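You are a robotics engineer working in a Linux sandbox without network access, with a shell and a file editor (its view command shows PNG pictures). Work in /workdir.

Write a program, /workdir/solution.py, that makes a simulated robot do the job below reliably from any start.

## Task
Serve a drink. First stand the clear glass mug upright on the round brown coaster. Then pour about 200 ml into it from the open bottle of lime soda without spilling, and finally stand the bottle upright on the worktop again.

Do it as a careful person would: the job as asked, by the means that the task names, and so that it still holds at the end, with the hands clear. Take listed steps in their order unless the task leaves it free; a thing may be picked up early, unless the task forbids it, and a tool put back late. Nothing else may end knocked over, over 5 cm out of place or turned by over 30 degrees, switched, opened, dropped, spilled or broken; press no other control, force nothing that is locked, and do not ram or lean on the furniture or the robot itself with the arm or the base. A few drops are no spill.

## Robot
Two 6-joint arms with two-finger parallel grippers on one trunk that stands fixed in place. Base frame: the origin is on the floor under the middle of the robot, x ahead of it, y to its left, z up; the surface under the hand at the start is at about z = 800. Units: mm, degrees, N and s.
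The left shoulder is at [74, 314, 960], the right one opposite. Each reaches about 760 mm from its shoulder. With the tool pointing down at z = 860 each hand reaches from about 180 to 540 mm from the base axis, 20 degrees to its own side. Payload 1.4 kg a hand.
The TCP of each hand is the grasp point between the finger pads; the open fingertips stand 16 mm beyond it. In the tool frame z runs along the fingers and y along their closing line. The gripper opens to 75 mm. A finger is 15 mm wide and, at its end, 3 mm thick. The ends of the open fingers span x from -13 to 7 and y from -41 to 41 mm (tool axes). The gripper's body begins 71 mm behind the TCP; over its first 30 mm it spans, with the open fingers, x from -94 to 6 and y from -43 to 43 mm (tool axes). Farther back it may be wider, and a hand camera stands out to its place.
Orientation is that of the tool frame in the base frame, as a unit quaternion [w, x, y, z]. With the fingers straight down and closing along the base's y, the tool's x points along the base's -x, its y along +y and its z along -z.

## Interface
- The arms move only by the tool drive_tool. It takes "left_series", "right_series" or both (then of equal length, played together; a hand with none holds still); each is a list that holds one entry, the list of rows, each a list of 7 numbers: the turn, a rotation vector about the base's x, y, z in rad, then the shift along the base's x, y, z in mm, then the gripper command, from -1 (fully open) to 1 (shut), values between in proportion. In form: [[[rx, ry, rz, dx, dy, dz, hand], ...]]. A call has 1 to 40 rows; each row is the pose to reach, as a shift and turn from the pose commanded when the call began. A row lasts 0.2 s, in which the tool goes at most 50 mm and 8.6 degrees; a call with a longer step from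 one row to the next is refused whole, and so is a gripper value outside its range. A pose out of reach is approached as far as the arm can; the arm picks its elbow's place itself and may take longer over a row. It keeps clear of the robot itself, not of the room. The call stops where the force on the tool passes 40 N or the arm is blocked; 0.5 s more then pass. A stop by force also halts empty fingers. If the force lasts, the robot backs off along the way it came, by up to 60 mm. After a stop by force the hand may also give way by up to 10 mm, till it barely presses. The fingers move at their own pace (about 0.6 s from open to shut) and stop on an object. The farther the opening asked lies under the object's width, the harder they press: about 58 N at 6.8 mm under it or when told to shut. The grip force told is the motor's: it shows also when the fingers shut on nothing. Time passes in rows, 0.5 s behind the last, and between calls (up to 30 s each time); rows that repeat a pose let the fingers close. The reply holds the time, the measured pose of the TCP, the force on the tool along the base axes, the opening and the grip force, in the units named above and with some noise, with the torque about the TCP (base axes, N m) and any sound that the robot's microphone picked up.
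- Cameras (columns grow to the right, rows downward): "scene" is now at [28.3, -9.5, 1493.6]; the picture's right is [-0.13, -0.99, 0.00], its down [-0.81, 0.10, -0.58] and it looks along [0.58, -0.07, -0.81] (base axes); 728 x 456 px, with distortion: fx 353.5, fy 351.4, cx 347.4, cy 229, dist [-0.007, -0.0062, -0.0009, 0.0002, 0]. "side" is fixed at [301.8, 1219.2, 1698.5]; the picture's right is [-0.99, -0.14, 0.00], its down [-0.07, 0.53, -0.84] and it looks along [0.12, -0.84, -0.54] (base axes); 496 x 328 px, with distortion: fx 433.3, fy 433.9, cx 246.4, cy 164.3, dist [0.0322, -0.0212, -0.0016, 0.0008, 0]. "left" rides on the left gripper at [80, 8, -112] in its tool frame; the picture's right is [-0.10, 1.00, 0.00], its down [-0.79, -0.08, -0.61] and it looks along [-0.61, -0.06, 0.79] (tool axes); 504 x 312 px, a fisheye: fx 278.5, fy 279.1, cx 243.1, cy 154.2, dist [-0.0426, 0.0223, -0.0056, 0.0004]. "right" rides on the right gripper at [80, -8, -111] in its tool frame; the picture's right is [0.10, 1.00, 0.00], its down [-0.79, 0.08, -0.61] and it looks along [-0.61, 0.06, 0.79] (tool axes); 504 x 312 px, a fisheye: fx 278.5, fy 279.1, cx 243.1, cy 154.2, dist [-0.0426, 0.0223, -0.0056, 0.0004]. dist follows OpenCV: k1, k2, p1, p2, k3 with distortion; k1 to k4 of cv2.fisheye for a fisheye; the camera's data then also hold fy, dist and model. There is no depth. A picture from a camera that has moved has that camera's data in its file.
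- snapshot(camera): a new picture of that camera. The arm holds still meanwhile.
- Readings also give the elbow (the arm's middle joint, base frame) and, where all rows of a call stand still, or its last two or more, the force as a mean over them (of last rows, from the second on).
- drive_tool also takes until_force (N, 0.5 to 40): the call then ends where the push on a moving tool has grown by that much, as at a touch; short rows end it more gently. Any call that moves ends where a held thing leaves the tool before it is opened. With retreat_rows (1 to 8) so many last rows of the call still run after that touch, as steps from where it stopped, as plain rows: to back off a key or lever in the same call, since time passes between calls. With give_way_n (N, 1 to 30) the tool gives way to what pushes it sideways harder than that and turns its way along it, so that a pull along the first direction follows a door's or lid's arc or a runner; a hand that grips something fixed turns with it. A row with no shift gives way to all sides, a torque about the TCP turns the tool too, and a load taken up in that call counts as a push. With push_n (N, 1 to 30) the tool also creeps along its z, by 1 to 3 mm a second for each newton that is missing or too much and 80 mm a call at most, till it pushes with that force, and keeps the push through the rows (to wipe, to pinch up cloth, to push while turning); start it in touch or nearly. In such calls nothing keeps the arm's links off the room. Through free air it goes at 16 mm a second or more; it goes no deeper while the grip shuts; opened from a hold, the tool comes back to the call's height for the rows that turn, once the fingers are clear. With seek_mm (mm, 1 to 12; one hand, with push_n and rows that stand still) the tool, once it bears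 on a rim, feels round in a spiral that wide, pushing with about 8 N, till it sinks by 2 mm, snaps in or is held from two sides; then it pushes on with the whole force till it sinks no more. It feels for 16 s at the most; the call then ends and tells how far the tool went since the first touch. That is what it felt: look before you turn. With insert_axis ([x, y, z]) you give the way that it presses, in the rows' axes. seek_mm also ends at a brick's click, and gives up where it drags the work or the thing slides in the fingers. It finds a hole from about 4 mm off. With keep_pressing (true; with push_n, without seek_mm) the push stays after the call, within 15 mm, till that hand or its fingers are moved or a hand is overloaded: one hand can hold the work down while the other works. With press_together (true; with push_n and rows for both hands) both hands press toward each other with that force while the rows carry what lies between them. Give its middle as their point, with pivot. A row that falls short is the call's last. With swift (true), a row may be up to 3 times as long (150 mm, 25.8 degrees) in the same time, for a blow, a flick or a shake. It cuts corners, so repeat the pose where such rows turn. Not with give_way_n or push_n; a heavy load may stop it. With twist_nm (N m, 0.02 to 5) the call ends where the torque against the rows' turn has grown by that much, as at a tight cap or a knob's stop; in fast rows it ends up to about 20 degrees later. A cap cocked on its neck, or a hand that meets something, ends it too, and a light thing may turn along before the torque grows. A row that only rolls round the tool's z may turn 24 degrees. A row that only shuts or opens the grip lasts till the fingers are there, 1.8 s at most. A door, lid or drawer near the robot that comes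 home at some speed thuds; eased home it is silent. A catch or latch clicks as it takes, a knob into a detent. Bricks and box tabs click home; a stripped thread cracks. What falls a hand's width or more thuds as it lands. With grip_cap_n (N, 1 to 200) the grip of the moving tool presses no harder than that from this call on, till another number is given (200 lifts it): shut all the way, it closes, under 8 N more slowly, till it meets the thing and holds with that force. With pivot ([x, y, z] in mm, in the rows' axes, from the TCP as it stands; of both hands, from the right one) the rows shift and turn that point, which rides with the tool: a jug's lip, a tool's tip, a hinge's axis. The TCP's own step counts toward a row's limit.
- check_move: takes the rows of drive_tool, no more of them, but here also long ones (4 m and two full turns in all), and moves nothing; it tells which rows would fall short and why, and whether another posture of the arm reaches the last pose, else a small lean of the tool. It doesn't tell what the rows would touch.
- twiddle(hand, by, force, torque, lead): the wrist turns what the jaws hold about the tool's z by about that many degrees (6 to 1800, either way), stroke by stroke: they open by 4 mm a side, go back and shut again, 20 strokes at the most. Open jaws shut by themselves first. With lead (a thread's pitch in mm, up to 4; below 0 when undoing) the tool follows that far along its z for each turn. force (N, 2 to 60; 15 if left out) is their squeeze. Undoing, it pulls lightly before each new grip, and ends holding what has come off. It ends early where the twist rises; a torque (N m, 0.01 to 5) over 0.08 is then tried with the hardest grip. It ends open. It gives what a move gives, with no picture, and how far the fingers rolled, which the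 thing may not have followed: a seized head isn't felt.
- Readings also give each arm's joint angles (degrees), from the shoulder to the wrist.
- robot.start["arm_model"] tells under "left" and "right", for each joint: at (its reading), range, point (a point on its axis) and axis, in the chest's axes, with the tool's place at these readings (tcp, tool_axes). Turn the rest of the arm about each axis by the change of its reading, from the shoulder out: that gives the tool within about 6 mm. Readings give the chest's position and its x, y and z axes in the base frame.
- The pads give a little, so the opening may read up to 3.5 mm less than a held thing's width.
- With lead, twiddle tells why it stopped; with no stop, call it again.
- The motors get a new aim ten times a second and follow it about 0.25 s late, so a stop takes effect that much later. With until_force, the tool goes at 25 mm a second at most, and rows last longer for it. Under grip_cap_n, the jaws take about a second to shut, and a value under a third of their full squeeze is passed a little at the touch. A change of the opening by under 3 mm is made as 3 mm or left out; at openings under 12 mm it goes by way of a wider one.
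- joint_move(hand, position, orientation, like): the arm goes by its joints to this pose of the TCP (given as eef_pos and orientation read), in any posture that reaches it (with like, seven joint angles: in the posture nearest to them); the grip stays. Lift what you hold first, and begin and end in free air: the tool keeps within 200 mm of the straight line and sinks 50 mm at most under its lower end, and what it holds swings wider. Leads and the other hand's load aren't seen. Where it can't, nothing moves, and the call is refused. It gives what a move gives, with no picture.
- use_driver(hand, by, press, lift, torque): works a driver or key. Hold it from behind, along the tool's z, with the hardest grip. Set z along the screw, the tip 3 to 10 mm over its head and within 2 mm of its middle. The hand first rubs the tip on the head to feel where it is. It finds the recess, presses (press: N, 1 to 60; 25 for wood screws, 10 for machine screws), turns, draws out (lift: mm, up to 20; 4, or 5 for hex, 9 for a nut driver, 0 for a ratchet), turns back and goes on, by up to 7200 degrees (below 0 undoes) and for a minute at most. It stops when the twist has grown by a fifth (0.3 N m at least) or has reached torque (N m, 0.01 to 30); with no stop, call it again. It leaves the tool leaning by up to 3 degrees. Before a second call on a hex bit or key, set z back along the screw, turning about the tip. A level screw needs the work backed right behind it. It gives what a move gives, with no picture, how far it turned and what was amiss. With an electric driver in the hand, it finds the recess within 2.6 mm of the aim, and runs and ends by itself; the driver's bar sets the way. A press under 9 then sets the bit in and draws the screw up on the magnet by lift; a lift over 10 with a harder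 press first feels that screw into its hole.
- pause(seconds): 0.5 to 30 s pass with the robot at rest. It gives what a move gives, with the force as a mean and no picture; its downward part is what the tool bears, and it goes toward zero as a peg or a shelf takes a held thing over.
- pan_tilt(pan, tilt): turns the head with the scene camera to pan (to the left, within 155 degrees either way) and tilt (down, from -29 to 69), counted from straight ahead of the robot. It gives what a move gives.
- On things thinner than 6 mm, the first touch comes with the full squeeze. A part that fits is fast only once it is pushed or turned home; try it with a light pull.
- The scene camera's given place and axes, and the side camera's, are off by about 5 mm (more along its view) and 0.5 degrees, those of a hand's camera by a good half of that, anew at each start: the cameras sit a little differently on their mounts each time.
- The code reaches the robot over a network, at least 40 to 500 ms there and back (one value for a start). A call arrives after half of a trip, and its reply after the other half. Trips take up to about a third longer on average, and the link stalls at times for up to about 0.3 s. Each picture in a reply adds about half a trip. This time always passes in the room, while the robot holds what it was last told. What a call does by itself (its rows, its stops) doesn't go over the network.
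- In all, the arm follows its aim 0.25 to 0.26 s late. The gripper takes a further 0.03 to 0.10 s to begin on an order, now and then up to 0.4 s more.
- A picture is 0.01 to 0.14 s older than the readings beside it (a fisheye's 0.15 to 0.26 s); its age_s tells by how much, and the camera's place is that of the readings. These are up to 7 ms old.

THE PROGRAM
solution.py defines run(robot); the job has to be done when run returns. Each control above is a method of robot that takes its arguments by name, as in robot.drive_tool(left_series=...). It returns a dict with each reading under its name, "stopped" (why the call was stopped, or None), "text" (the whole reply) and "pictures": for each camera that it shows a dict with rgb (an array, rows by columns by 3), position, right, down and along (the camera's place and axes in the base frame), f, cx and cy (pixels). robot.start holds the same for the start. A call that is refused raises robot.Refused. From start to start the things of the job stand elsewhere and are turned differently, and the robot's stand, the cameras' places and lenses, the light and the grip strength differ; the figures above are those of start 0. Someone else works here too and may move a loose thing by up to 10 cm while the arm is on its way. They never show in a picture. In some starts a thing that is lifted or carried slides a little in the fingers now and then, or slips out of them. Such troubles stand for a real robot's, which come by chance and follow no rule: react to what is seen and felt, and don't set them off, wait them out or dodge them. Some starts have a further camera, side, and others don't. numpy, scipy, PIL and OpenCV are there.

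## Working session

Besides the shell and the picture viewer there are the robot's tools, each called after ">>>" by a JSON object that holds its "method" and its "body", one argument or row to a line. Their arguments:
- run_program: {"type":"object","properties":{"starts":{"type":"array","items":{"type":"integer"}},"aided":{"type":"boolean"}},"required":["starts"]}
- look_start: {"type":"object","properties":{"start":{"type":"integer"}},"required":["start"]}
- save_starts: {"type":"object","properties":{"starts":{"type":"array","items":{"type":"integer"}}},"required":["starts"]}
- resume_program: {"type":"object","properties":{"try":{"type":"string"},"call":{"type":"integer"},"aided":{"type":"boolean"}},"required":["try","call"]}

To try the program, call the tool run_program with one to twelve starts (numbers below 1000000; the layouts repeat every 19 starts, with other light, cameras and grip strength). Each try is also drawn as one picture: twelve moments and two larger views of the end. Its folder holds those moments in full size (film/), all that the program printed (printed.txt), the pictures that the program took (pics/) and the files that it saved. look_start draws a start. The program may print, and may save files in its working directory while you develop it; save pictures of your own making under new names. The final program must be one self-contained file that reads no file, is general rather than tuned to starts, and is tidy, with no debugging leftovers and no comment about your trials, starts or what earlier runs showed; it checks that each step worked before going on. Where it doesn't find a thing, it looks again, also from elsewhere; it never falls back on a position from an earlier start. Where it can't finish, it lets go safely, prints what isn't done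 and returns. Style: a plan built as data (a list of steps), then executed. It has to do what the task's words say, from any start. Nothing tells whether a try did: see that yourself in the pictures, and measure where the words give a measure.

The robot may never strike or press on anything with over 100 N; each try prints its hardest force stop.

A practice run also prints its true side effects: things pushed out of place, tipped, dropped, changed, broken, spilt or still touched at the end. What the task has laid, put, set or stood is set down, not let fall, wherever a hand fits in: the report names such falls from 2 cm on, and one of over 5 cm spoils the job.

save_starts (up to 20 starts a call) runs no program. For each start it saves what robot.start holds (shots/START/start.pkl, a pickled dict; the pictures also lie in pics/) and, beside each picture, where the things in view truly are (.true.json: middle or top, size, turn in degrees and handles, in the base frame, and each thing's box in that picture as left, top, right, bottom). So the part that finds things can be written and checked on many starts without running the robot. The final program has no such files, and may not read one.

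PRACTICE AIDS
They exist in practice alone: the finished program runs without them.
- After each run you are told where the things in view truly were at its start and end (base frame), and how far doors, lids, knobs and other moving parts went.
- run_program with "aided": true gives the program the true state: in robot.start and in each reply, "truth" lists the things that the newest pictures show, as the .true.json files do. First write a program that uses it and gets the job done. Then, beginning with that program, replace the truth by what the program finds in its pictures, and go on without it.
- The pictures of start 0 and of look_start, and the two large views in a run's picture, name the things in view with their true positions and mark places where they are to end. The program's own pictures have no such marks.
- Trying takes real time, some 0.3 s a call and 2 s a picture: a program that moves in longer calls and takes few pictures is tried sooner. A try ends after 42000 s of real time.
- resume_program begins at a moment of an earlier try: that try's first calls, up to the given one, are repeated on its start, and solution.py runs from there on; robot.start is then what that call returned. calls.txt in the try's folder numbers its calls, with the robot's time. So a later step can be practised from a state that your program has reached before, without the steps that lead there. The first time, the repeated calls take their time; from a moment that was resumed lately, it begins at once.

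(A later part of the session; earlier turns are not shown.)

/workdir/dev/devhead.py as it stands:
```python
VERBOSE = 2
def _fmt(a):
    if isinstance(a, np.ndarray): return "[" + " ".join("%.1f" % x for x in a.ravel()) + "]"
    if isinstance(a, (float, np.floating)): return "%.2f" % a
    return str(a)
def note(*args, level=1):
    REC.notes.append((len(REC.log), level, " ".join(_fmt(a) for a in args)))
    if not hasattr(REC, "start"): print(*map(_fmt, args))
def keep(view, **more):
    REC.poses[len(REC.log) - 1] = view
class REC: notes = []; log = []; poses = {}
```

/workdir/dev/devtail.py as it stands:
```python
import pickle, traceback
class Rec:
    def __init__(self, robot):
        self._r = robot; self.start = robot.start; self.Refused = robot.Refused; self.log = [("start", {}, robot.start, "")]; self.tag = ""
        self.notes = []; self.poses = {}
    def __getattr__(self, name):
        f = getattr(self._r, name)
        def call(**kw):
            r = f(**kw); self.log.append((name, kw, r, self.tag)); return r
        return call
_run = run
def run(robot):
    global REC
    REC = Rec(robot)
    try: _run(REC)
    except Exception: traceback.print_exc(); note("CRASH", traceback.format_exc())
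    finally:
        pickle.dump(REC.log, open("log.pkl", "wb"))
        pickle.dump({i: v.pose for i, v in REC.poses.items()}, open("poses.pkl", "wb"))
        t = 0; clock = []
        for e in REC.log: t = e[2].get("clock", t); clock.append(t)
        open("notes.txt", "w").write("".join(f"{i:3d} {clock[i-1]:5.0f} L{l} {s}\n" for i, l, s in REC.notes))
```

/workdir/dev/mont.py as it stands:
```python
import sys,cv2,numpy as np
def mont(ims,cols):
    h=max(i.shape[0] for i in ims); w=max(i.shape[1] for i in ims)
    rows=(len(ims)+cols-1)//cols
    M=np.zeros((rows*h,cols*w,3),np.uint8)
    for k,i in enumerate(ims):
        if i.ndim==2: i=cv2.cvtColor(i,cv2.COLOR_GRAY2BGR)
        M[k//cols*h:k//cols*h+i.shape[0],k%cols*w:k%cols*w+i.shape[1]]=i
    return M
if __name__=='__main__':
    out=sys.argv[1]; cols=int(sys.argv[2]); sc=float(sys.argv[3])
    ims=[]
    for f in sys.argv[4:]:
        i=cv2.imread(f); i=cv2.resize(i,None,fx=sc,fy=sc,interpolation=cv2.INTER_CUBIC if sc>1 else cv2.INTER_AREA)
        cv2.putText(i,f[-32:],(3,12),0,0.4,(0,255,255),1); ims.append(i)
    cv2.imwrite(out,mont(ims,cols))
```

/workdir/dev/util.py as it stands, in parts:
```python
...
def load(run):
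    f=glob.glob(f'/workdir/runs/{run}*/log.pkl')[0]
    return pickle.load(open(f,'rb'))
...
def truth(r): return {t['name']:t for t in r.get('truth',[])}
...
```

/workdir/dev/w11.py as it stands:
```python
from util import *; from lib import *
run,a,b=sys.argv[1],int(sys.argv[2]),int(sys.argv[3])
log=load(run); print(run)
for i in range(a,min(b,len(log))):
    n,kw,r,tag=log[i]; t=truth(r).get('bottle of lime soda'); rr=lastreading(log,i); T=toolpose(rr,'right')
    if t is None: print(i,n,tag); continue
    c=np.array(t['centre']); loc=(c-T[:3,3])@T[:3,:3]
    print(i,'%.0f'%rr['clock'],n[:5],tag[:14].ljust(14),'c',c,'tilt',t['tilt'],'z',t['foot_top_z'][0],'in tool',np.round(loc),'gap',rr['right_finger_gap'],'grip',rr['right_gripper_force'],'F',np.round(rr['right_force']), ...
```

```bash
cd /workdir/dev; cat > w17.py <<'E'
from util import *; from lib import *
log=load(sys.argv[1])
for i in range(int(sys.argv[2]),int(sys.argv[3])):
    n,kw,r,tag=log[i]
    if n=='drive_tool':
        rows=np.array(list(kw.values())[0][0]); print(i,r['clock'],len(rows),np.degrees(rows[-1,:3]),rows[-1,3:6],r['right_joint angles'],r['right_force'])
print(log[0][2]['arm_model']['right']['range'])
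E
python w17.py 012_start21 76 99; grep -n "^ *9[0-9] " ../runs/012_start21/notes.txt | cut -c1-150; sed -n 86,98p ../runs/012_start21/calls.txt
```

```text
77 117.5 5 [-2.85 -1.33 -0.3 ] [ 0.29 -2.04  3.3 ] [35.5, 55.1, 0.0, 44.2, 57.7, 102.0, -81.8] [-7.0, -5.3, -5.8]
79 119.4 5 [-2.85 -1.33 -0.29] [ 0.19 -1.88  3.2 ] [36.2, 55.8, 0.0, 43.5, 58.2, 105.2, -82.3] [0.3, 0.1, -2.6]
81 121.3 5 [-2.85 -1.32 -0.29] [ 0.18 -1.9   2.89] [36.8, 56.2, 0.0, 43.1, 58.6, 108.3, -82.8] [-6.4, -5.3, -6.0]
83 123.0 4 [-1.9  -0.88 -0.19] [ 0.01 -1.07  1.97] [37.3, 56.3, 0.0, 42.9, 58.4, 110.3, -83.4] [2.6, 1.4, -1.8]
85 124.7 4 [-1.94 -0.57 -0.14] [-0.67 -0.91  0.13] [37.6, 56.6, 0.0, 42.4, 59.1, 112.0, -83.5] [-5.7, -5.2, -4.5]
87 126.5 4 [-1.93 -0.59 -0.12] [-0.66 -0.71  0.31] [38.1, 57.9, 0.0, 40.2, 60.6, 114.3, -83.9] [1.1, 1.5, -1.2]
89 128.3 4 [-1.83 -0.55 -0.08] [-0.78  0.17 -0.36] [38.6, 58.2, 0.0, 39.9, 60.6, 116.4, -84.5] [5.0, 4.0, -2.3]
91 129.8 3 [-1.36 -0.28 -0.02] [-0.81  0.39 -1.33] [39.0, 58.9, 0.0, 39.0, 61.2, 118.0, -84.4] [-10.9, -10.2, -4.4]
93 133.4 1 [-0.63  0.06  0.01] [-1.   -0.1  -2.88] [39.1, 59.1, 0.0, 39.7, 60.5, 118.9, -84.9] [5.6, 6.1, -1.6]
95 135.7 7 [27.66 13.25  1.08] [ -0.94   7.27 -21.72] [32.2, 53.8, 0.0, 47.8, 54.6, 89.4, -79.6] [12.3, 8.2, -0.4]
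98 146.0 23 [ 64.38   0.97 -42.25] [  8.87 -16.74  11.59] [23.0, 32.4, 0.0, 102.2, -19.4, 75.4, -14.9] [-2.3, -0.2, -2.0]
[[-148.0, 173.0], [-88.0, 118.0], [0.0, 0.0], [2.0, 175.0], [-88.0, 88.0], [2.0, 178.0], [-118.0, 118.0]]
123: 90   128 L2 right err [-0.7 0.9 1.4] [-0.1 0.1 0.2] trim [-0.0 0.3 0.7 -0.1 0.1 -0.1]
124: 91   128 L1 level 46.50 contrast 0.44
125: 91   128 L1 tilt 87.00 served 137.64
126: 92   130 L2 right err [-1.2 0.5 0.3] [-0.3 0.2 -0.0] trim [-0.0 0.3 0.7 -0.1 0.1 -0.1]
127: 93   130 L1 level 54.50 contrast 0.45
128: 93   130 L1 tilt 88.52 served 169.42
129: 94   133 L2 right err [-0.2 -0.8 -2.8] [-0.8 0.1 0.1] trim [-0.0 0.3 0.7 -0.1 0.1 -0.1]
130: 95   133 L1 level 67.00 contrast 0.46
131: 95   133 L1 tilt 89.18 served 219.49
132: 96   136 L2 right err [0.1 -1.7 -10.7] [-0.6 0.7 0.1] trim [-0.0 0.3 0.7 -0.1 0.1 -0.1]
133: 98   140 L1 level 65.00 contrast 0.28
134: 98   140 L1 tilt 60.00 served 224.95
135: 98   140 L1 == stand the bottle on the worktop
136: 99   146 L2 right err [-0.5 -3.0 -6.2] [-0.2 0.2 -0.2] trim [-0.0 0.3 0.7 -0.1 0.1 -0.1]
137: 99   146 L2 room 22 option 1
86 124.9 s snapshot
87 126.5 s drive_tool
88 126.6 s snapshot
89 128.3 s drive_tool
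90 128.4 s snapshot
91 129.8 s drive_tool
92 129.9 s snapshot
93 133.4 s drive_tool
94 133.6 s snapshot
95 135.7 s drive_tool
96 140.4 s pause
97 140.5 s snapshot
98 146.0 s drive_tool
```

```bash
cd /workdir/dev; cat > w18.py <<'E'
from util import *; from lib import *
import os
log=load('012_start21'); print(log[93][2]['text'][:700]); print(log[93][1]); print(log[91][2]['text'][:300])
for d in sorted(glob.glob('/workdir/runs/01[12]*')):
    log=pickle.load(open(d+'/log.pkl','rb')); out=[]
    for i,(n,kw,r,tag) in enumerate(log):
        if tag=='pour' and n=='drive_tool':
            k=len(list(kw.values())[0][0]); prev=next(log[j][2]['clock'] for j in range(i-1,-1,-1) if 'clock' in log[j][2])
            if k<=5: out.append('%d:%.1f'%(k,r['clock']-prev-0.2*k))
    print(os.path.basename(d),' '.join(out[:22]))
E
python w18.py
```

```text
clock: 133.4
left_eef_pos: [420.9, 172.3, 929.8]
left_orientation: [0.303, 0.401, 0.852, -0.143]
left_force: [1.5, -0.6, 0.0]
left_wrist_torque: [0.01, 0.04, 0.05]
left_finger_gap: 75.0
left_gripper_force: 0.1
left_joint angles: [13.0, 5.0, 0.0, 115.9, 26.2, 67.5, -30.6]
left_elbow: [102.0, 290.0, 1223.1]
right_eef_pos: [572.9, -36.6, 930.6]
right_orientation: [-0.064, 0.82, -0.487, 0.294]
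right_force: [5.6, 6.1, -1.6]
right_wrist_torque: [-0.02, -0.02, -0.05]
right_finger_gap: 57.2
right_gripper_force: 17.5
right_joint angles: [39.1, 59.1, 0.0, 39.7, 60.5, 118.9, -84.9]
right_elbow: [250.8, -144.9, 1096.1]
right joints allow a turn about the tool's z of: [20.0, -30.0]
chest position: [0.1, 
{'right_series': [[[-0.011039869889905676, 0.0010865750133789037, 0.00022535437970481884, -1.0033709766889842, -0.10236144526868429, -2.8832446449372355, 1.0]]]}
clock: 129.8
left_eef_pos: [420.9, 172.3, 929.8]
left_orientation: [0.303, 0.401, 0.852, -0.143]
left_force: [1.4, -0.7, -0.7]
left_wrist_torque: [0.04, -0.01, 0.05]
left_finger_gap: 75.0
left_gripper_force: 0.0
left_joint angles: [13.0, 5.0, 0.0, 115.9, 26.2, 67.5, -30.6]
left_elbow: [102.0, 290.0,
011_start11 2:0.9 2:0.7 2:0.9 5:1.1 5:1.1 4:1.2 4:1.1 4:1.1 4:1.1 4:1.1 4:1.1 2:1.1 2:1.3 2:1.0 2:1.3 1:1.1 2:1.0 2:0.7 2:0.8 1:0.7 2:1.3 1:1.4
011_start12 2:0.6 5:0.7 5:0.8 5:0.8 5:0.7 5:0.8 4:0.8 4:0.8 4:0.8 3:0.7 2:0.8 1:0.7 1:0.7
011_start13 2:0.7 5:1.0 5:0.9 5:0.9 5:0.9 5:1.0 5:0.9 4:0.9 4:0.9 4:1.0 3:0.9 1:1.0 1:0.9
011_start18 5:0.6 5:0.7 5:0.7 5:0.7 4:0.6 4:0.7 4:0.7 4:0.6 4:0.7 4:0.7 4:0.7 3:0.7 1:0.7 1:0.7
011_start5 5:1.1 5:1.2 5:1.1 4:1.2 4:1.1 4:1.2 4:1.0 4:1.3 3:1.1 2:1.2 2:1.1 2:1.1 2:1.2 2:1.1
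011_start9 2:0.8 2:0.7 5:0.8 5:0.9 5:0.8 4:0.9 4:1.0 4:0.9 4:0.8 4:0.9 3:0.8 2:0.9 1:1.4 1:0.8
012_start19 2:0.9 2:0.9 2:0.8 5:1.4 5:1.4 5:1.4 5:1.4 5:1.3 4:1.5 4:1.3 4:1.4 4:1.3 2:1.4 1:1.3
012_start21 2:0.7 2:0.6 2:0.7 5:0.9 5:0.9 5:1.0 5:0.9 5:0.9 4:0.9 4:0.9 4:1.0 4:1.0 3:0.9 1:3.4
012_start22 2:0.8 5:1.0 5:1.1 5:1.1 5:1.1 5:1.1 4:1.0 4:1.1 4:1.1 4:1.1 3:1.2 1:1.1
012_start23 2:0.6 5:0.6 5:0.7 5:0.7 5:0.7 5:0.7 4:0.7 4:0.7 4:0.7 3:0.7 1:0.7
012_start25 
012_start26 5:0.9 5:0.9 5:1.1 5:0.9 5:0.9 4:0.9 4:0.9 4:0.9 4:1.0 2:0.9
```

```bash
cd /workdir/dev; python - <<'E'
from util import *
import os
for d in sorted(glob.glob('/workdir/runs/0*')):
    if not os.path.exists(d+'/log.pkl'): continue
    log=pickle.load(open(d+'/log.pkl','rb'))
    for i,e in enumerate(log):
        if e[2].get('stopped'): print(os.path.basename(d),i,e[3],e[2]['stopped'][:80],e[2]['left_finger_gap'],e[2]['right_finger_gap'])
    out=[]
    for i,(n,kw,r,tag) in enumerate(log):
        if tag=='stand the bottle on the worktop' and n=='drive_tool' and 64<r['right_finger_gap']<68:
            t=truth(log[i-1][2]).get('bottle of lime soda'); print('   before release',os.path.basename(d),t and (t['tilt'],t['foot_top_z'][0]))
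E
python w11.py 005 18 40 | cut -c1-150
```

```text
003_start0 32 pinch stopped in row 7 (left hand): the held thing left the tool; the commanded pose i 0.0 75.0
003_start0 75 bottle stopped in row 8 (right hand): the held thing left the tool; the commanded pose  74.6 37.6
   before release 011_start11 (1, 800.0)
   before release 011_start12 (2, 799.0)
   before release 011_start13 (4, 799.0)
   before release 011_start18 (6, 798.0)
   before release 011_start5 (9, 798.0)
   before release 011_start9 (1, 800.0)
   before release 012_start19 (2, 799.0)
   before release 012_start21 (6, 798.0)
   before release 012_start22 (3, 799.0)
   before release 012_start23 (6, 798.0)
012_start26 18 pick up the mug stopped in row 8 (left hand): the held thing left the tool; the commanded pose i 0.0 75.0
   before release 012_start26 (4, 799.0)
005
18 drive_tool 
19 drive_tool 
20 drive_tool 
21 drive_tool 
22 snapshot 
23 drive_tool 
24 drive_tool 
25 snapshot 
26 drive_tool 
27 snapshot 
28 drive_tool 
29 snapshot 
30 drive_tool 
31 snapshot 
32 drive_tool 
33 snapshot 
```

```bash
cd /workdir/dev; ls; cat mk.sh; wc -l p/*.py; cat p/f_job.py
```

```text
a1.py
a10.py
a2.py
a3.py
a4.py
a5.py
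a6.py
a7.py
a8.py
a9.py
aimfits.pkl
base.py
devhead.py
devtail.py
e1.py
e2.py
e3.py
ed1.py
ed2.py
ed3.py
inhand.pkl
inhandfit.pkl
kin.py
lib.py
lib0.py
m1.png
m2.png
m3.png
mk.sh
mont.py
p
pours.pkl
pp.sh
rec.py
reg.py
see.py
simple.py
t_reach.py
t_scene.py
tab.py
util.py
v1.py
v2.py
v3.py
w1.py
w10.py
w11.py
w12.py
w13.py
w14.py
w15.py
w16.py
w17.py
w18.py
w2.py
w3.py
w4.py
w5.py
w6.py
w7.py
w8.py
w9.py
x0.py
x1.py
x2.py
x3.py
#!/bin/bash
cd /workdir/dev
cat p/[a-e]_*.py devhead.py > lib.py
if [ "$1" = final ]; then cat p/*.py | grep -v '#dev$' > ../solution.py; else cat p/*.py devhead.py devtail.py $1 > ../solution.py; cat p/*.py devhead.py > lib.py; fi
python -m py_compile ../solution.py
  109 p/a_geometry.py
  142 p/b_camera.py
  195 p/c_seeing.py
  174 p/d_arm.py
   71 p/e_clear.py
  596 p/f_job.py
 1287 total
# ---------------------------------------------------------------- the job

MUG_WEIGHT, BOTTLE_WEIGHT, SODA_WEIGHT = 2.6, 4.7, 0.01  # N, and N a ml
PINCH_HEIGHT, PINCH_RADIUS = 83.0, 36.0  # on the mug's wall
CLASP_HEIGHT, CLASP_PITCH, CLASP_FORCE = 85.0, 66.0, 22.0  # on the thin plastic bottle
MUG_LIFT, BOTTLE_LIFT = 34.0, 28.0
HEAD = (3.0, 52.0)  # pan and tilt
PARKED = {"left": pose(aim(30, 20), [300, 440, 1070]), "right": pose(aim(-10, 15), [340, -350, 1070])}
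WORK_AREA = (np.array([500.0, 0.0, TOP]), 470.0)
SHOVE = 130.0  # how far round its last place a thing is looked for

# For each tilt of the bottle: how far its lip is short of the mug's middle, and the room kept from the mug.
TILTS, LIP_SHORT, LIP_ROOM = np.array(
    [[0, 130, 25], [15, 85, 25], [30, 48, 22], [40, 30, 20], [50, 16, 16], [60, 7, 11], [65, 4, 9], [70, 3, 9],
     [75, 3, 9], [80, 4, 9], [85, 5, 9], [90, 5, 9], [95, 5, 9], [100, 5, 9]], float).T
DRY_TILT, REST_TILT, FIRST_TILT = 50.0, 60.0, 64.0
SURE_TILT = 90.0  # by which soda has to show in the mug
FULL_BOTTLE_GIVES = ([0, 85, 200], [FIRST_TILT, 76, 82])  # at the most so many ml by these tilts
ML_A_DEGREE = 24.0  # while the soda runs
AFTERFLOW = 0.3  # what still runs after a picture, as a share of what ran since the one before


class Job:
    """The robot, and what is known of the things. A thing's place is the middle of its foot."""

    def __init__(self, robot):
        self.robot = robot
        self.left, self.right = Arm(robot, "left"), Arm(robot, "right")
        self.worktop = None
        self.mug = self.coaster = self.bottle = None
        self.mug_placed = False
        self.pinch = None  # the left hand's pose for taking the mug
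        self.heading = self.correction = None  # of the right hand as it takes the bottle
        self.held = self.held_gap = None  # the pose of the thing in a hand, in the tool's frame, and its width
        self.direction = self.spin = self.lip_heights = None  # how the bottle is to be tipped
        self.tilt = 0.0
        self.served, self.foam, self.empty_wall = 0.0, 0.0, None

    def head_view(self):
        return View(self.robot.snapshot(camera="scene")["pictures"]["scene"])

    def mug_obstacle(self):
        return [(self.mug, MUG_BULK)]

    def bottle_obstacle(self):
        return [(self.bottle, BOTTLE_BULK)]

    def obstacles(self):
        return self.mug_obstacle() + self.bottle_obstacle()

    def holds(self, arm):
        return arm.load is not NO_LOAD and abs(arm.gap - self.held_gap) < 3.5


def tool_before(foot, heading, pitch, back, height, aside=0.0):
    return pose(aim(heading, pitch), foot - back * along(heading) + aside * along(heading + 90) + height * UP)


def rise(arm):
    """Straight up above everything, the fingers swinging outward where the reach asks for it."""
    start, path = arm.pose, []
    outward = along(arm.heading_to(start[:3, 3]) - 90)
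    for z in np.arange(start[2, 3] + 15, PARKED[arm.side][2, 3] + 15, 25):
        options = [pose(turn(outward, swing) @ start[:3, :3], at_height(start[:3, 3], z)) for swing in range(0, 50, 3)]
        path.append(next((T for T in options if arm.reaches(T)), options[0]))
    if path:
        arm.follow(path)


def park(job):
    for arm in (job.left, job.right):
        if steps_between(arm.pose, PARKED[arm.side], 40, 10) > 1:
            rise(arm)
            arm.move(PARKED[arm.side], 40)


def far_views(job):
    """The worktop from the head, then from the hands, then with the head turned to either side."""
    for pan in (0, 25, -25):
        job.robot.pan_tilt(pan=HEAD[0] + pan, tilt=HEAD[1])
        view = job.head_view()
        if job.worktop is None:
            job.worktop = WorktopMap(view)
        elif pan:
            job.worktop.align(view, within=1.5)
        keep(view)  #dev
        yield view
        if not pan:
            yield job.right.look(job.worktop)
            yield job.left.look(job.worktop)


def find_mug(job, view, near, within):
    """The mug on the worktop or on the coaster; where it was last is the likelier place."""
    found = [search(view, clear_mug_score, at_height(near, TOP), within, [(job.bottle, 68), (job.coaster, 45)])]
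    if apart(near, job.coaster) < within + 45:
        found.append(search(view, mug_score, job.coaster + COASTER_HEIGHT * UP, 45))
    note("mug", *[x for f in found for x in f])  #dev
    return best([(foot, score + 0.1 * (job.mug is not None and length(foot - job.mug) < 20)) for foot, score in found])


def survey(job):
    job.coaster = job.bottle = mug = None
    surest = 0.45
    for view in far_views(job):
        if job.coaster is None:
            foot, score = search(view, coaster_score, *WORK_AREA)
            note("coaster", foot, score)  #dev
            job.coaster = foot if score > 0.45 else None
        if job.bottle is None:
            foot, score = search(view, label_score, *WORK_AREA)
            note("bottle", foot, score)  #dev
            job.bottle = foot if score > 0.18 else None
        if job.coaster is not None and job.bottle is not None:
            foot, score = find_mug(job, view, *WORK_AREA)
            if score > surest:
                mug, surest = foot, score
            if surest > 0.62:
                break
    job.mug = mug
    job.mug_placed = job.mug_placed and all_found(job) and apart(job.mug, job.coaster) < 30
    job.robot.pan_tilt(pan=HEAD[0], tilt=HEAD[1])


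def all_found(job):
    return all(foot is not None for foot in (job.coaster, job.bottle, job.mug))


def pinch_pose(foot, heading, pitch, side, above=0.0):
    return tool_before(foot, heading, pitch, 0, PINCH_HEIGHT + above, side * PINCH_RADIUS)


def pinch_heading(job, foot, pitch, sides):
    """A heading from which the left hand gets at the mug's wall here, and the room that it leaves."""
    def room(heading):
        poses = [pinch_pose(foot, heading, pitch, side, above) for side in sides for above in (0, 60)]
        poses.append(tool_before(foot, heading, pitch, 85, 125))
        return clearance(poses, hand_balls(Arm.OPEN), job.bottle_obstacle()) if job.left.reaches(*poses) else 0

    headings = job.left.heading_to(foot) + np.array([0, -15, 15, -30, 30, -45, 45])
    return with_room(headings, room, 25, "the mug cannot be reached")


def pinch_pitch(job):
    """The steepest pitch at which the left hand reaches both the mug and the coaster."""
    for pitch in (40, 46, 52):
        if job.left.reaches(*[pinch_pose(foot, job.left.heading_to(foot), pitch, side, 70)
                              for foot in (job.mug, job.coaster) for side in (-1, 1)]):
            return pitch
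    return 58


def look_at_mug(job, goal, within):
    """Looks from a pose and updates the mug's place; gives the view and whether the mug had stayed."""
    travel(job.left, goal, job.obstacles())
    view, before = job.left.look(job.worktop), job.mug
    foot, score = find_mug(job, view, before, within)
    require(score > 0.42, "the mug is not where it was")
    job.mug = foot
    return view, apart(foot, before) < 20


def reach_for_mug(job):
    """Brings the open left hand over the mug's wall, on the side away from the handle."""
    arm = job.left
    arm.fingers(Arm.OPEN)
    for _ in range(4):
        pitch = pinch_pitch(job)
        heading = pinch_heading(job, job.mug, pitch, (-1, 1))
        overlook = next((T for T in (tool_before(job.mug, heading, 25, back, 175) for back in range(90, 250, 20))
                         if arm.reaches(T)), PARKED["left"])
        high, stayed = look_at_mug(job, overlook, SHOVE)
        if not stayed:
            continue
        low, stayed = look_at_mug(job, tool_before(job.mug, heading, pitch, 85, 125), SHOVE)
        if not stayed:
            continue
        handle, _ = best([handle_bearing(view, job.mug) for view in (high, low)])
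        note("handle", handle, handle_bearing(high, job.mug), handle_bearing(low, job.mug))  #dev
        side = -1 if along(handle) @ along(heading + 90) > 0 else 1
        job.pinch = pinch_pose(job.mug, heading, pitch, side)
        arm.opening = 48
        arm.move(shifted(job.pinch, 40 * UP), 20)
        arm.settle(shifted(job.pinch, 40 * UP), 4)
        seen, score = fit([(arm.look(), mug_score)], standing(job.mug), (3, 3, 1))
        note("last look", seen[:3, 3] - job.mug, score)  #dev
        if score > 0.2 and apart(seen[:3, 3], job.mug) < 12:
            return
        arm.opening = Arm.OPEN
    raise Trouble("the mug does not stay in its place")


def pick_up_mug(job):
    arm = job.left
    arm.move(job.pinch, 10)
    arm.settle(job.pinch, 3)
    arm.fingers(0, grip_cap_n=45)
    arm.fingers(0)
    note("gap", arm.gap)  #dev
    require(2 < arm.gap < 12, "the fingers missed the mug's wall")
    closing = arm.pose[:3, 1]
    across = closing @ (job.mug - arm.pose[:3, 3])
    foot = at_height(job.mug + (math.copysign(PINCH_RADIUS, across) - across) * closing, job.mug[2])
    job.held, job.held_gap = np.linalg.inv(arm.pose) @ pose(turn(UP, bearing(arm.pose[:3, 2])), foot), arm.gap
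    arm.lift(Load(MUG_WEIGHT + job.served * SODA_WEIGHT, apply(job.held, 42 * UP)), MUG_LIFT)


def holding(job, foot, heading):
    """The tool's pose when the held thing stands here and the fingers point along the heading."""
    return pose(turn(UP, heading), foot) @ np.linalg.inv(job.held)


def place_mug(job):
    arm = job.left
    pitch = math.degrees(math.acos(-arm.pose[2, 2]))
    side = -np.sign(job.held[1, 3])
    carried = ring_balls([(0, 31), (30, 79), (80, 79), (MUG_HEIGHT, 40)], job.held)
    for _ in range(3):
        heading = pinch_heading(job, job.coaster, pitch, [side])
        hover = holding(job, job.coaster + MUG_LIFT * UP, heading)
        travel(arm, hover, job.bottle_obstacle(), carried, 18)
        require(job.holds(arm), "the mug slipped out")
        arm.look(job.worktop)
        view = job.head_view()
        keep(view)  #dev
        foot, score = search(view, coaster_score, job.coaster, SHOVE)
        note("coaster", foot, score)  #dev
        if score < 0.45 or apart(foot, job.coaster) < 12:
            break
        job.coaster = foot
    job.mug = job.coaster + COASTER_HEIGHT * UP
    arm.move(hover, 6)
    arm.settle(hover, 3)
    require(job.holds(arm), "the mug slipped out")
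    arm.set_down(holding(job, job.mug, heading))
    release_mug(job)
    job.mug_placed = True


def release_mug(job):
    """Opens by stages, since a finger that springs open drags the mug along."""
    for opening in (14, 26, 48):
        job.left.fingers(opening)
    job.left.move(shifted(job.left.pose, 55 * UP), 15)
    job.left.opening = Arm.OPEN


def watch_mug(job):
    """Puts the left camera where it sees the level, facing the bottle's mouth as it will pour."""
    arm = job.left
    for _ in range(3):
        job.direction = job.right.heading_to(job.mug) + 75
        goal = tool_before(job.mug, job.direction - 165, 42, 118, 129)
        travel(arm, goal, job.obstacles())
        see_mug_and_coaster(job, arm.look(job.worktop))
        if not job.mug_placed or steps_between(arm.pose, goal, 12, 4) < 1:
            return


def see_mug_and_coaster(job, view):
    foot, score = search(view, coaster_score, job.coaster, SHOVE)
    note("coaster", foot, score)  #dev
    require(score > 0.35, "the coaster is not where it was")
    job.coaster = foot
    foot, score = find_mug(job, view, job.mug, SHOVE)
    require(score > 0.42, "the mug is not where it was")
    job.mug = foot
    job.mug_placed = apart(job.mug, job.coaster) < (25 if job.served else 17)


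def clasp_pose(foot, heading, back=0.0, above=0.0):
    return tool_before(foot, heading, CLASP_PITCH, back, CLASP_HEIGHT + above)


def clasp_heading(job, foot):
    def room(heading):
        poses = [clasp_pose(foot, heading, back, above) for back, above in ((85, 25), (45, 0), (0, 0), (0, 50))]
        poses.append(tool_before(foot, heading, 50, 120, 200))
        return clearance(poses, hand_balls(Arm.OPEN), job.mug_obstacle()) if job.right.reaches(*poses) else 0

    headings = job.right.heading_to(foot) + np.array([0, 12, -12, 24, -24, 36, -36, 48, -48, 60])
    return with_room(headings, room, 25, "the bottle cannot be reached")


def reach_for_bottle(job):
    """Brings the open right hand in line with the bottle, just short of it."""
    arm = job.right
    arm.fingers(Arm.OPEN)
    for _ in range(4):
        heading = clasp_heading(job, job.bottle)
        travel(arm, tool_before(job.bottle, heading, 50, 120, 200), job.obstacles())
        view, before = arm.look(job.worktop), job.bottle
        job.bottle, score = search(view, bottle_score, before, SHOVE)
        note("bottle", job.bottle, score)  #dev
        require(score > 0.45, "the bottle is not where it was")
        if apart(job.bottle, before) > 25:
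            continue
        for back, above, within in ((85, 25, 10), (45, 0, 4), (40, 0, 2)):
            goal = clasp_pose(job.bottle, heading, back, above)
            arm.move(goal, 18)
            arm.settle(goal, within)
            seen, score = fit([(arm.look(), bottle_score)], standing(job.bottle), 5, 1.5, 110, soft=4)
            error = apply(seen, 110 * UP) - job.bottle - 110 * UP
            note("bottle seen off", error, np.degrees(seen[:2, 2]), score)  #dev
            if score < 0.55 or length(error) > 25:
                break
            arm.shift -= error
        else:
            job.heading = heading
            return
    raise Trouble("the bottle does not stay in its place")


def pick_up_bottle(job):
    arm, goal = job.right, clasp_pose(job.bottle, job.heading)
    arm.settle(clasp_pose(job.bottle, job.heading, 38), 2)
    arm.move(goal, 10)
    arm.settle(goal, 3)
    arm.look()  #dev
    arm.fingers(0, grip_cap_n=CLASP_FORCE)
    arm.fingers(0)
    note("gap", arm.gap)  #dev
    require(52 < arm.gap < 68, "the fingers missed the bottle")
    closing = arm.pose[:3, 1]
    job.bottle = at_height(job.bottle - (closing @ (job.bottle + CLASP_HEIGHT * UP - arm.pose[:3, 3])) * closing, TOP)
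    job.held, job.held_gap = np.linalg.inv(arm.pose) @ pose(turn(UP, job.heading), job.bottle), arm.gap
    job.correction = arm.twist, arm.shift.copy()
    arm.look()  #dev
    arm.lift(Load(BOTTLE_WEIGHT - job.served * SODA_WEIGHT, apply(job.held, 80 * UP)), BOTTLE_LIFT)
    arm.look()  #dev


def tipped_bottle(job, tilt, above, spin):
    """The tool's pose with the bottle's lip so far above the mug's rim. As the bottle tips, the hand goes
    round toward its upper side by up to spin degrees, which keeps the lower finger off the mug."""
    tipped = turn(UP, job.direction) @ turn([0, 1, 0], tilt)
    lip = job.mug - np.interp(tilt, TILTS, LIP_SHORT) * along(job.direction) + (MUG_HEIGHT + above) * UP
    spun = tipped @ turn(UP, np.interp(tilt, [0, 60], [15, spin]) - 90)
    return pose(spun, lip - tipped @ [MOUTH_RADIUS, 0, BOTTLE_HEIGHT]) @ np.linalg.inv(job.held)


def plan_pour(job):
    """Finds the lowest way for the lip that clears the mug and the worktop and is within reach."""
    balls = np.vstack([hand_balls(job.held_gap), bottle_balls(job)])

    def lowest(tilt, room, spin):
        above = 16.0
        for _ in range(8):
            lacking = room - clearance([tipped_bottle(job, tilt, above, spin)], balls, job.mug_obstacle(),
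                                       floor=TOP + BOTTLE_LIFT - room)
            above += max(lacking, 0)
        return above

    for job.spin in range(70, 15, -5):
        job.lip_heights = [lowest(tilt, room, job.spin) for tilt, room in zip(TILTS, LIP_ROOM)]
        if job.right.reaches(*[pouring(job, tilt) for tilt in TILTS]):
            note("pour plan", job.spin, np.array(job.lip_heights))  #dev
            return
    raise Trouble("the mug is out of the right hand's reach")


def pouring(job, tilt):
    return tipped_bottle(job, tilt, np.interp(tilt, TILTS, job.lip_heights), job.spin)


def tip_to(job, tilt, degrees_a_row):
    n = int(1.5 * abs(tilt - job.tilt) / degrees_a_row) + 1
    tilts, job.tilt = job.tilt + (tilt - job.tilt) * eased(n), tilt
    job.right.follow([pouring(job, t) for t in tilts])


def bottle_balls(job):
    heights = np.r_[0:140:20, 140:BOTTLE_HEIGHT + 1:6]
    return ring_balls([*zip(heights, np.interp(heights, *BOTTLE_OUTSIDE.T)), NECK_RING], job.held)


def bring_bottle(job):
    arm = job.right
    plan_pour(job)
    travel(arm, pouring(job, 0), job.mug_obstacle(), bottle_balls(job), 15)
    require(job.holds(arm), "the bottle slipped out")
    arm.settle(pouring(job, 0), 5)
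    job.tilt = 0.0
    arm.look()  #dev
    tip_to(job, DRY_TILT, 3)


def see_held_bottle(job, near, far):
    """The bottle's true pose; it may have swung or slid in the fingers."""
    clues, tool = [(near, bottle_score), (near, ring_score), (far, ring_score)], job.right.pose
    guesses = [tool @ pose(turn([0, 1, 0], swing), 0) @ job.held for swing in (0, -7, 7)]
    guesses.append(guesses[0] @ standing(-14 * UP))
    likeliest, _ = best([fit(clues, guess, 6, 3, 150, soft=4) for guess in guesses])
    seen, score = fit(clues, likeliest, 3, 2, 150)
    note("bottle score", score)  #dev
    require(score > 0.3, "the bottle cannot be seen")
    return seen


def aim_bottle(job):
    """Sees from the left hand and the head how the tipped bottle truly lies, and puts it right."""
    arm, grip, mouth = job.right, CLASP_HEIGHT * UP, BOTTLE_HEIGHT * UP
    for _ in range(5):
        arm.settle(pouring(job, DRY_TILT), 2)
        near, far = job.left.look(), job.head_view()
        keep(far)  #dev
        mug, score = fit([(near, mug_score), (far, mug_score)], standing(job.mug), (3, 3, 0))
        note("mug off", mug[:3, 3] - job.mug, score)  #dev
        require(score > 0.35, "the mug is not where it was")
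        job.mug = mug[:3, 3]
        expected, seen = arm.pose @ job.held, see_held_bottle(job, near, far)
        note("bottle off", apply(seen, grip) - apply(expected, grip), apply(seen, mouth) - apply(expected, mouth), np.degrees(rotvec(expected[:3, :3].T @ seen[:3, :3])))  #dev
        arm.shift += apply(seen, grip) - apply(expected, grip)
        job.held = np.linalg.inv(arm.pose) @ seen
        plan_pour(job)
        if length(apply(seen, mouth) - apply(pouring(job, DRY_TILT) @ job.held, mouth)) < 6:
            return
        arm.move(pouring(job, DRY_TILT), 8)
    raise Trouble("the bottle's mouth does not stay over the mug")


def measure_soda(job):
    """Reads the level in the mug; gives what has come since the last time."""
    before = job.served
    level, job.foam = read_level(far_wall(job.left.look(), job.mug), job.empty_wall)
    job.served = millilitres(level)
    job.right.load = job.right.load._replace(weight=BOTTLE_WEIGHT - job.served * SODA_WEIGHT)
    note("tilt", job.tilt, "served", job.served)  #dev
    return job.served - before


def let_foam_sink(job):
    for _ in range(8):
        job.robot.pause(seconds=4)
        measure_soda(job)
        if not job.foam:
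            return


def pour(job):
    """Tips the bottle by ever smaller steps as the soda nears the serving, tips it back and checks the level."""
    tip_to(job, FIRST_TILT, 2)
    job.right.settle(pouring(job, FIRST_TILT), 2)
    if not job.served:
        job.empty_wall = far_wall(job.left.look(), job.mug)
    tilt = np.interp(job.served, *FULL_BOTTLE_GIVES)
    for _ in range(3):
        lacking, gained = SERVING - job.served, 0.0
        while lacking > 8:
            require(job.holds(job.right), "the bottle slipped out")
            require(tilt < (TILTS[-1] if job.served else SURE_TILT), "too little soda shows in the mug")
            tilt += np.clip(0.75 * lacking / ML_A_DEGREE, 0.3 if gained > 4 else 1.2, 3 if tilt < 77 else 2)
            tip_to(job, tilt, 1 if tilt - job.tilt < 4 else 3)
            gained = measure_soda(job)
            lacking = SERVING - job.served - AFTERFLOW * gained
        tip_to(job, REST_TILT, 7)
        let_foam_sink(job)
        if mug_filled(job):
            return
        tilt -= 1.5


def tip_back(job):
    job.tilt = math.degrees(math.acos(min((job.right.pose @ job.held)[2, 2], 1)))
    if job.tilt > FIRST_TILT:
        tip_to(job, REST_TILT, 7)
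    if job.tilt > 12:
        tip_to(job, 0, 4)


def stand_bottle(job):
    arm = job.right
    tip_back(job)
    arm.twist, arm.shift = job.correction
    hover = holding(job, job.bottle + BOTTLE_LIFT * UP, job.heading)
    travel(arm, hover, job.mug_obstacle(), bottle_balls(job), 15)
    require(job.holds(arm), "the bottle slipped out")
    arm.settle(hover, 3)
    arm.look()  #dev
    arm.set_down(holding(job, job.bottle, job.heading))
    release_bottle(job)


def release_bottle(job):
    arm = job.right
    if arm.gap > 52:
        arm.fingers(66)
        arm.fingers(Arm.OPEN)
    arm.move(shifted(arm.pose, -85 * along(bearing(arm.pose[:3, 2])) + 25 * UP), 15)
    arm.opening = Arm.OPEN


def bottle_stands(job):
    foot, score = search(job.right.look(), bottle_score, job.bottle, 50)
    note("stands", foot - job.bottle, score)  #dev
    return score > 0.4


def let_go(job):
    """Stands what a hand holds where it is, and draws that hand back."""
    if job.holds(job.right):
        tip_back(job)
    for arm, release in ((job.left, release_mug), (job.right, release_bottle)):
        if job.holds(arm):
            foot = (arm.pose @ job.held)[:3, 3]
            on_coaster = apart(foot, job.coaster) < COASTER_RADIUS
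            arm.set_down(holding(job, at_height(foot, TOP + on_coaster * COASTER_HEIGHT), bearing(arm.pose[:3, 2])))
        if arm.opening < Arm.OPEN:
            arm.load, arm.trim = NO_LOAD, np.zeros(6)
            release(job)


# ---------------------------------------------------------------- the plan

Step = namedtuple("Step", "name needed act worked")


def always(job):
    return True


def mug_placed(job):
    return job.mug_placed


def mug_misplaced(job):
    return not job.mug_placed


def holds_mug(job):
    return job.holds(job.left)


def holds_bottle(job):
    return job.holds(job.right)


def mug_filled(job):
    return job.served >= 0.91 * SERVING


def mug_unfilled(job):
    return not mug_filled(job)


PLAN = [
    Step("clear the view", always, park, always),
    Step("find the mug, the coaster and the bottle", always, survey, all_found),
    Step("reach for the mug", mug_misplaced, reach_for_mug, always),
    Step("pick up the mug", mug_misplaced, pick_up_mug, holds_mug),
    Step("stand the mug on the coaster", holds_mug, place_mug, always),
    Step("look at the mug on the coaster", always, watch_mug, mug_placed),
    Step("reach for the bottle", mug_unfilled, reach_for_bottle, always),
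    Step("pick up the bottle", mug_unfilled, pick_up_bottle, holds_bottle),
    Step("bring the bottle to the mug", mug_unfilled, bring_bottle, holds_bottle),
    Step("aim the bottle", mug_unfilled, aim_bottle, holds_bottle),
    Step("pour", mug_unfilled, pour, mug_filled),
    Step("stand the bottle on the worktop", holds_bottle, stand_bottle, bottle_stands),
    Step("look at the mug again", always, lambda job: see_mug_and_coaster(job, job.left.look()), mug_placed),
    Step("draw the hands clear", always, park, always),
]
PUT_BACK = [
    Step("put the bottle back", holds_bottle, stand_bottle, always),
]
RETREAT = [
    Step("let go", always, let_go, always),
    Step("draw the hands clear", always, park, always),
]


def attempt(job, steps):
    """Runs the steps that are needed; gives those that are left when one of them goes wrong."""
    for k, step in enumerate(steps):
        try:
            if step.needed(job):
                job.robot.tag = step.name; note("==", step.name)  #dev
                step.act(job)
                require(step.worked(job), "the check after it failed")
        except (Trouble, job.robot.Refused) as trouble:
            print(f"Trouble in the step '{step.name}': {trouble}")
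            note("TROUBLE", step.name, trouble)  #dev
            return steps[k:]
    return []


def run(robot):
    job = Job(robot)
    for _ in range(8):
        undone = attempt(job, PLAN)
        if not undone:
            print(f"Done: the mug stands on the coaster with about {job.served:.0f} ml in it.")
            return
        attempt(job, PUT_BACK)
        if all(attempt(job, RETREAT) for _ in range(3)):
            break
    print("Not done:", "; ".join(step.name for step in undone))
```

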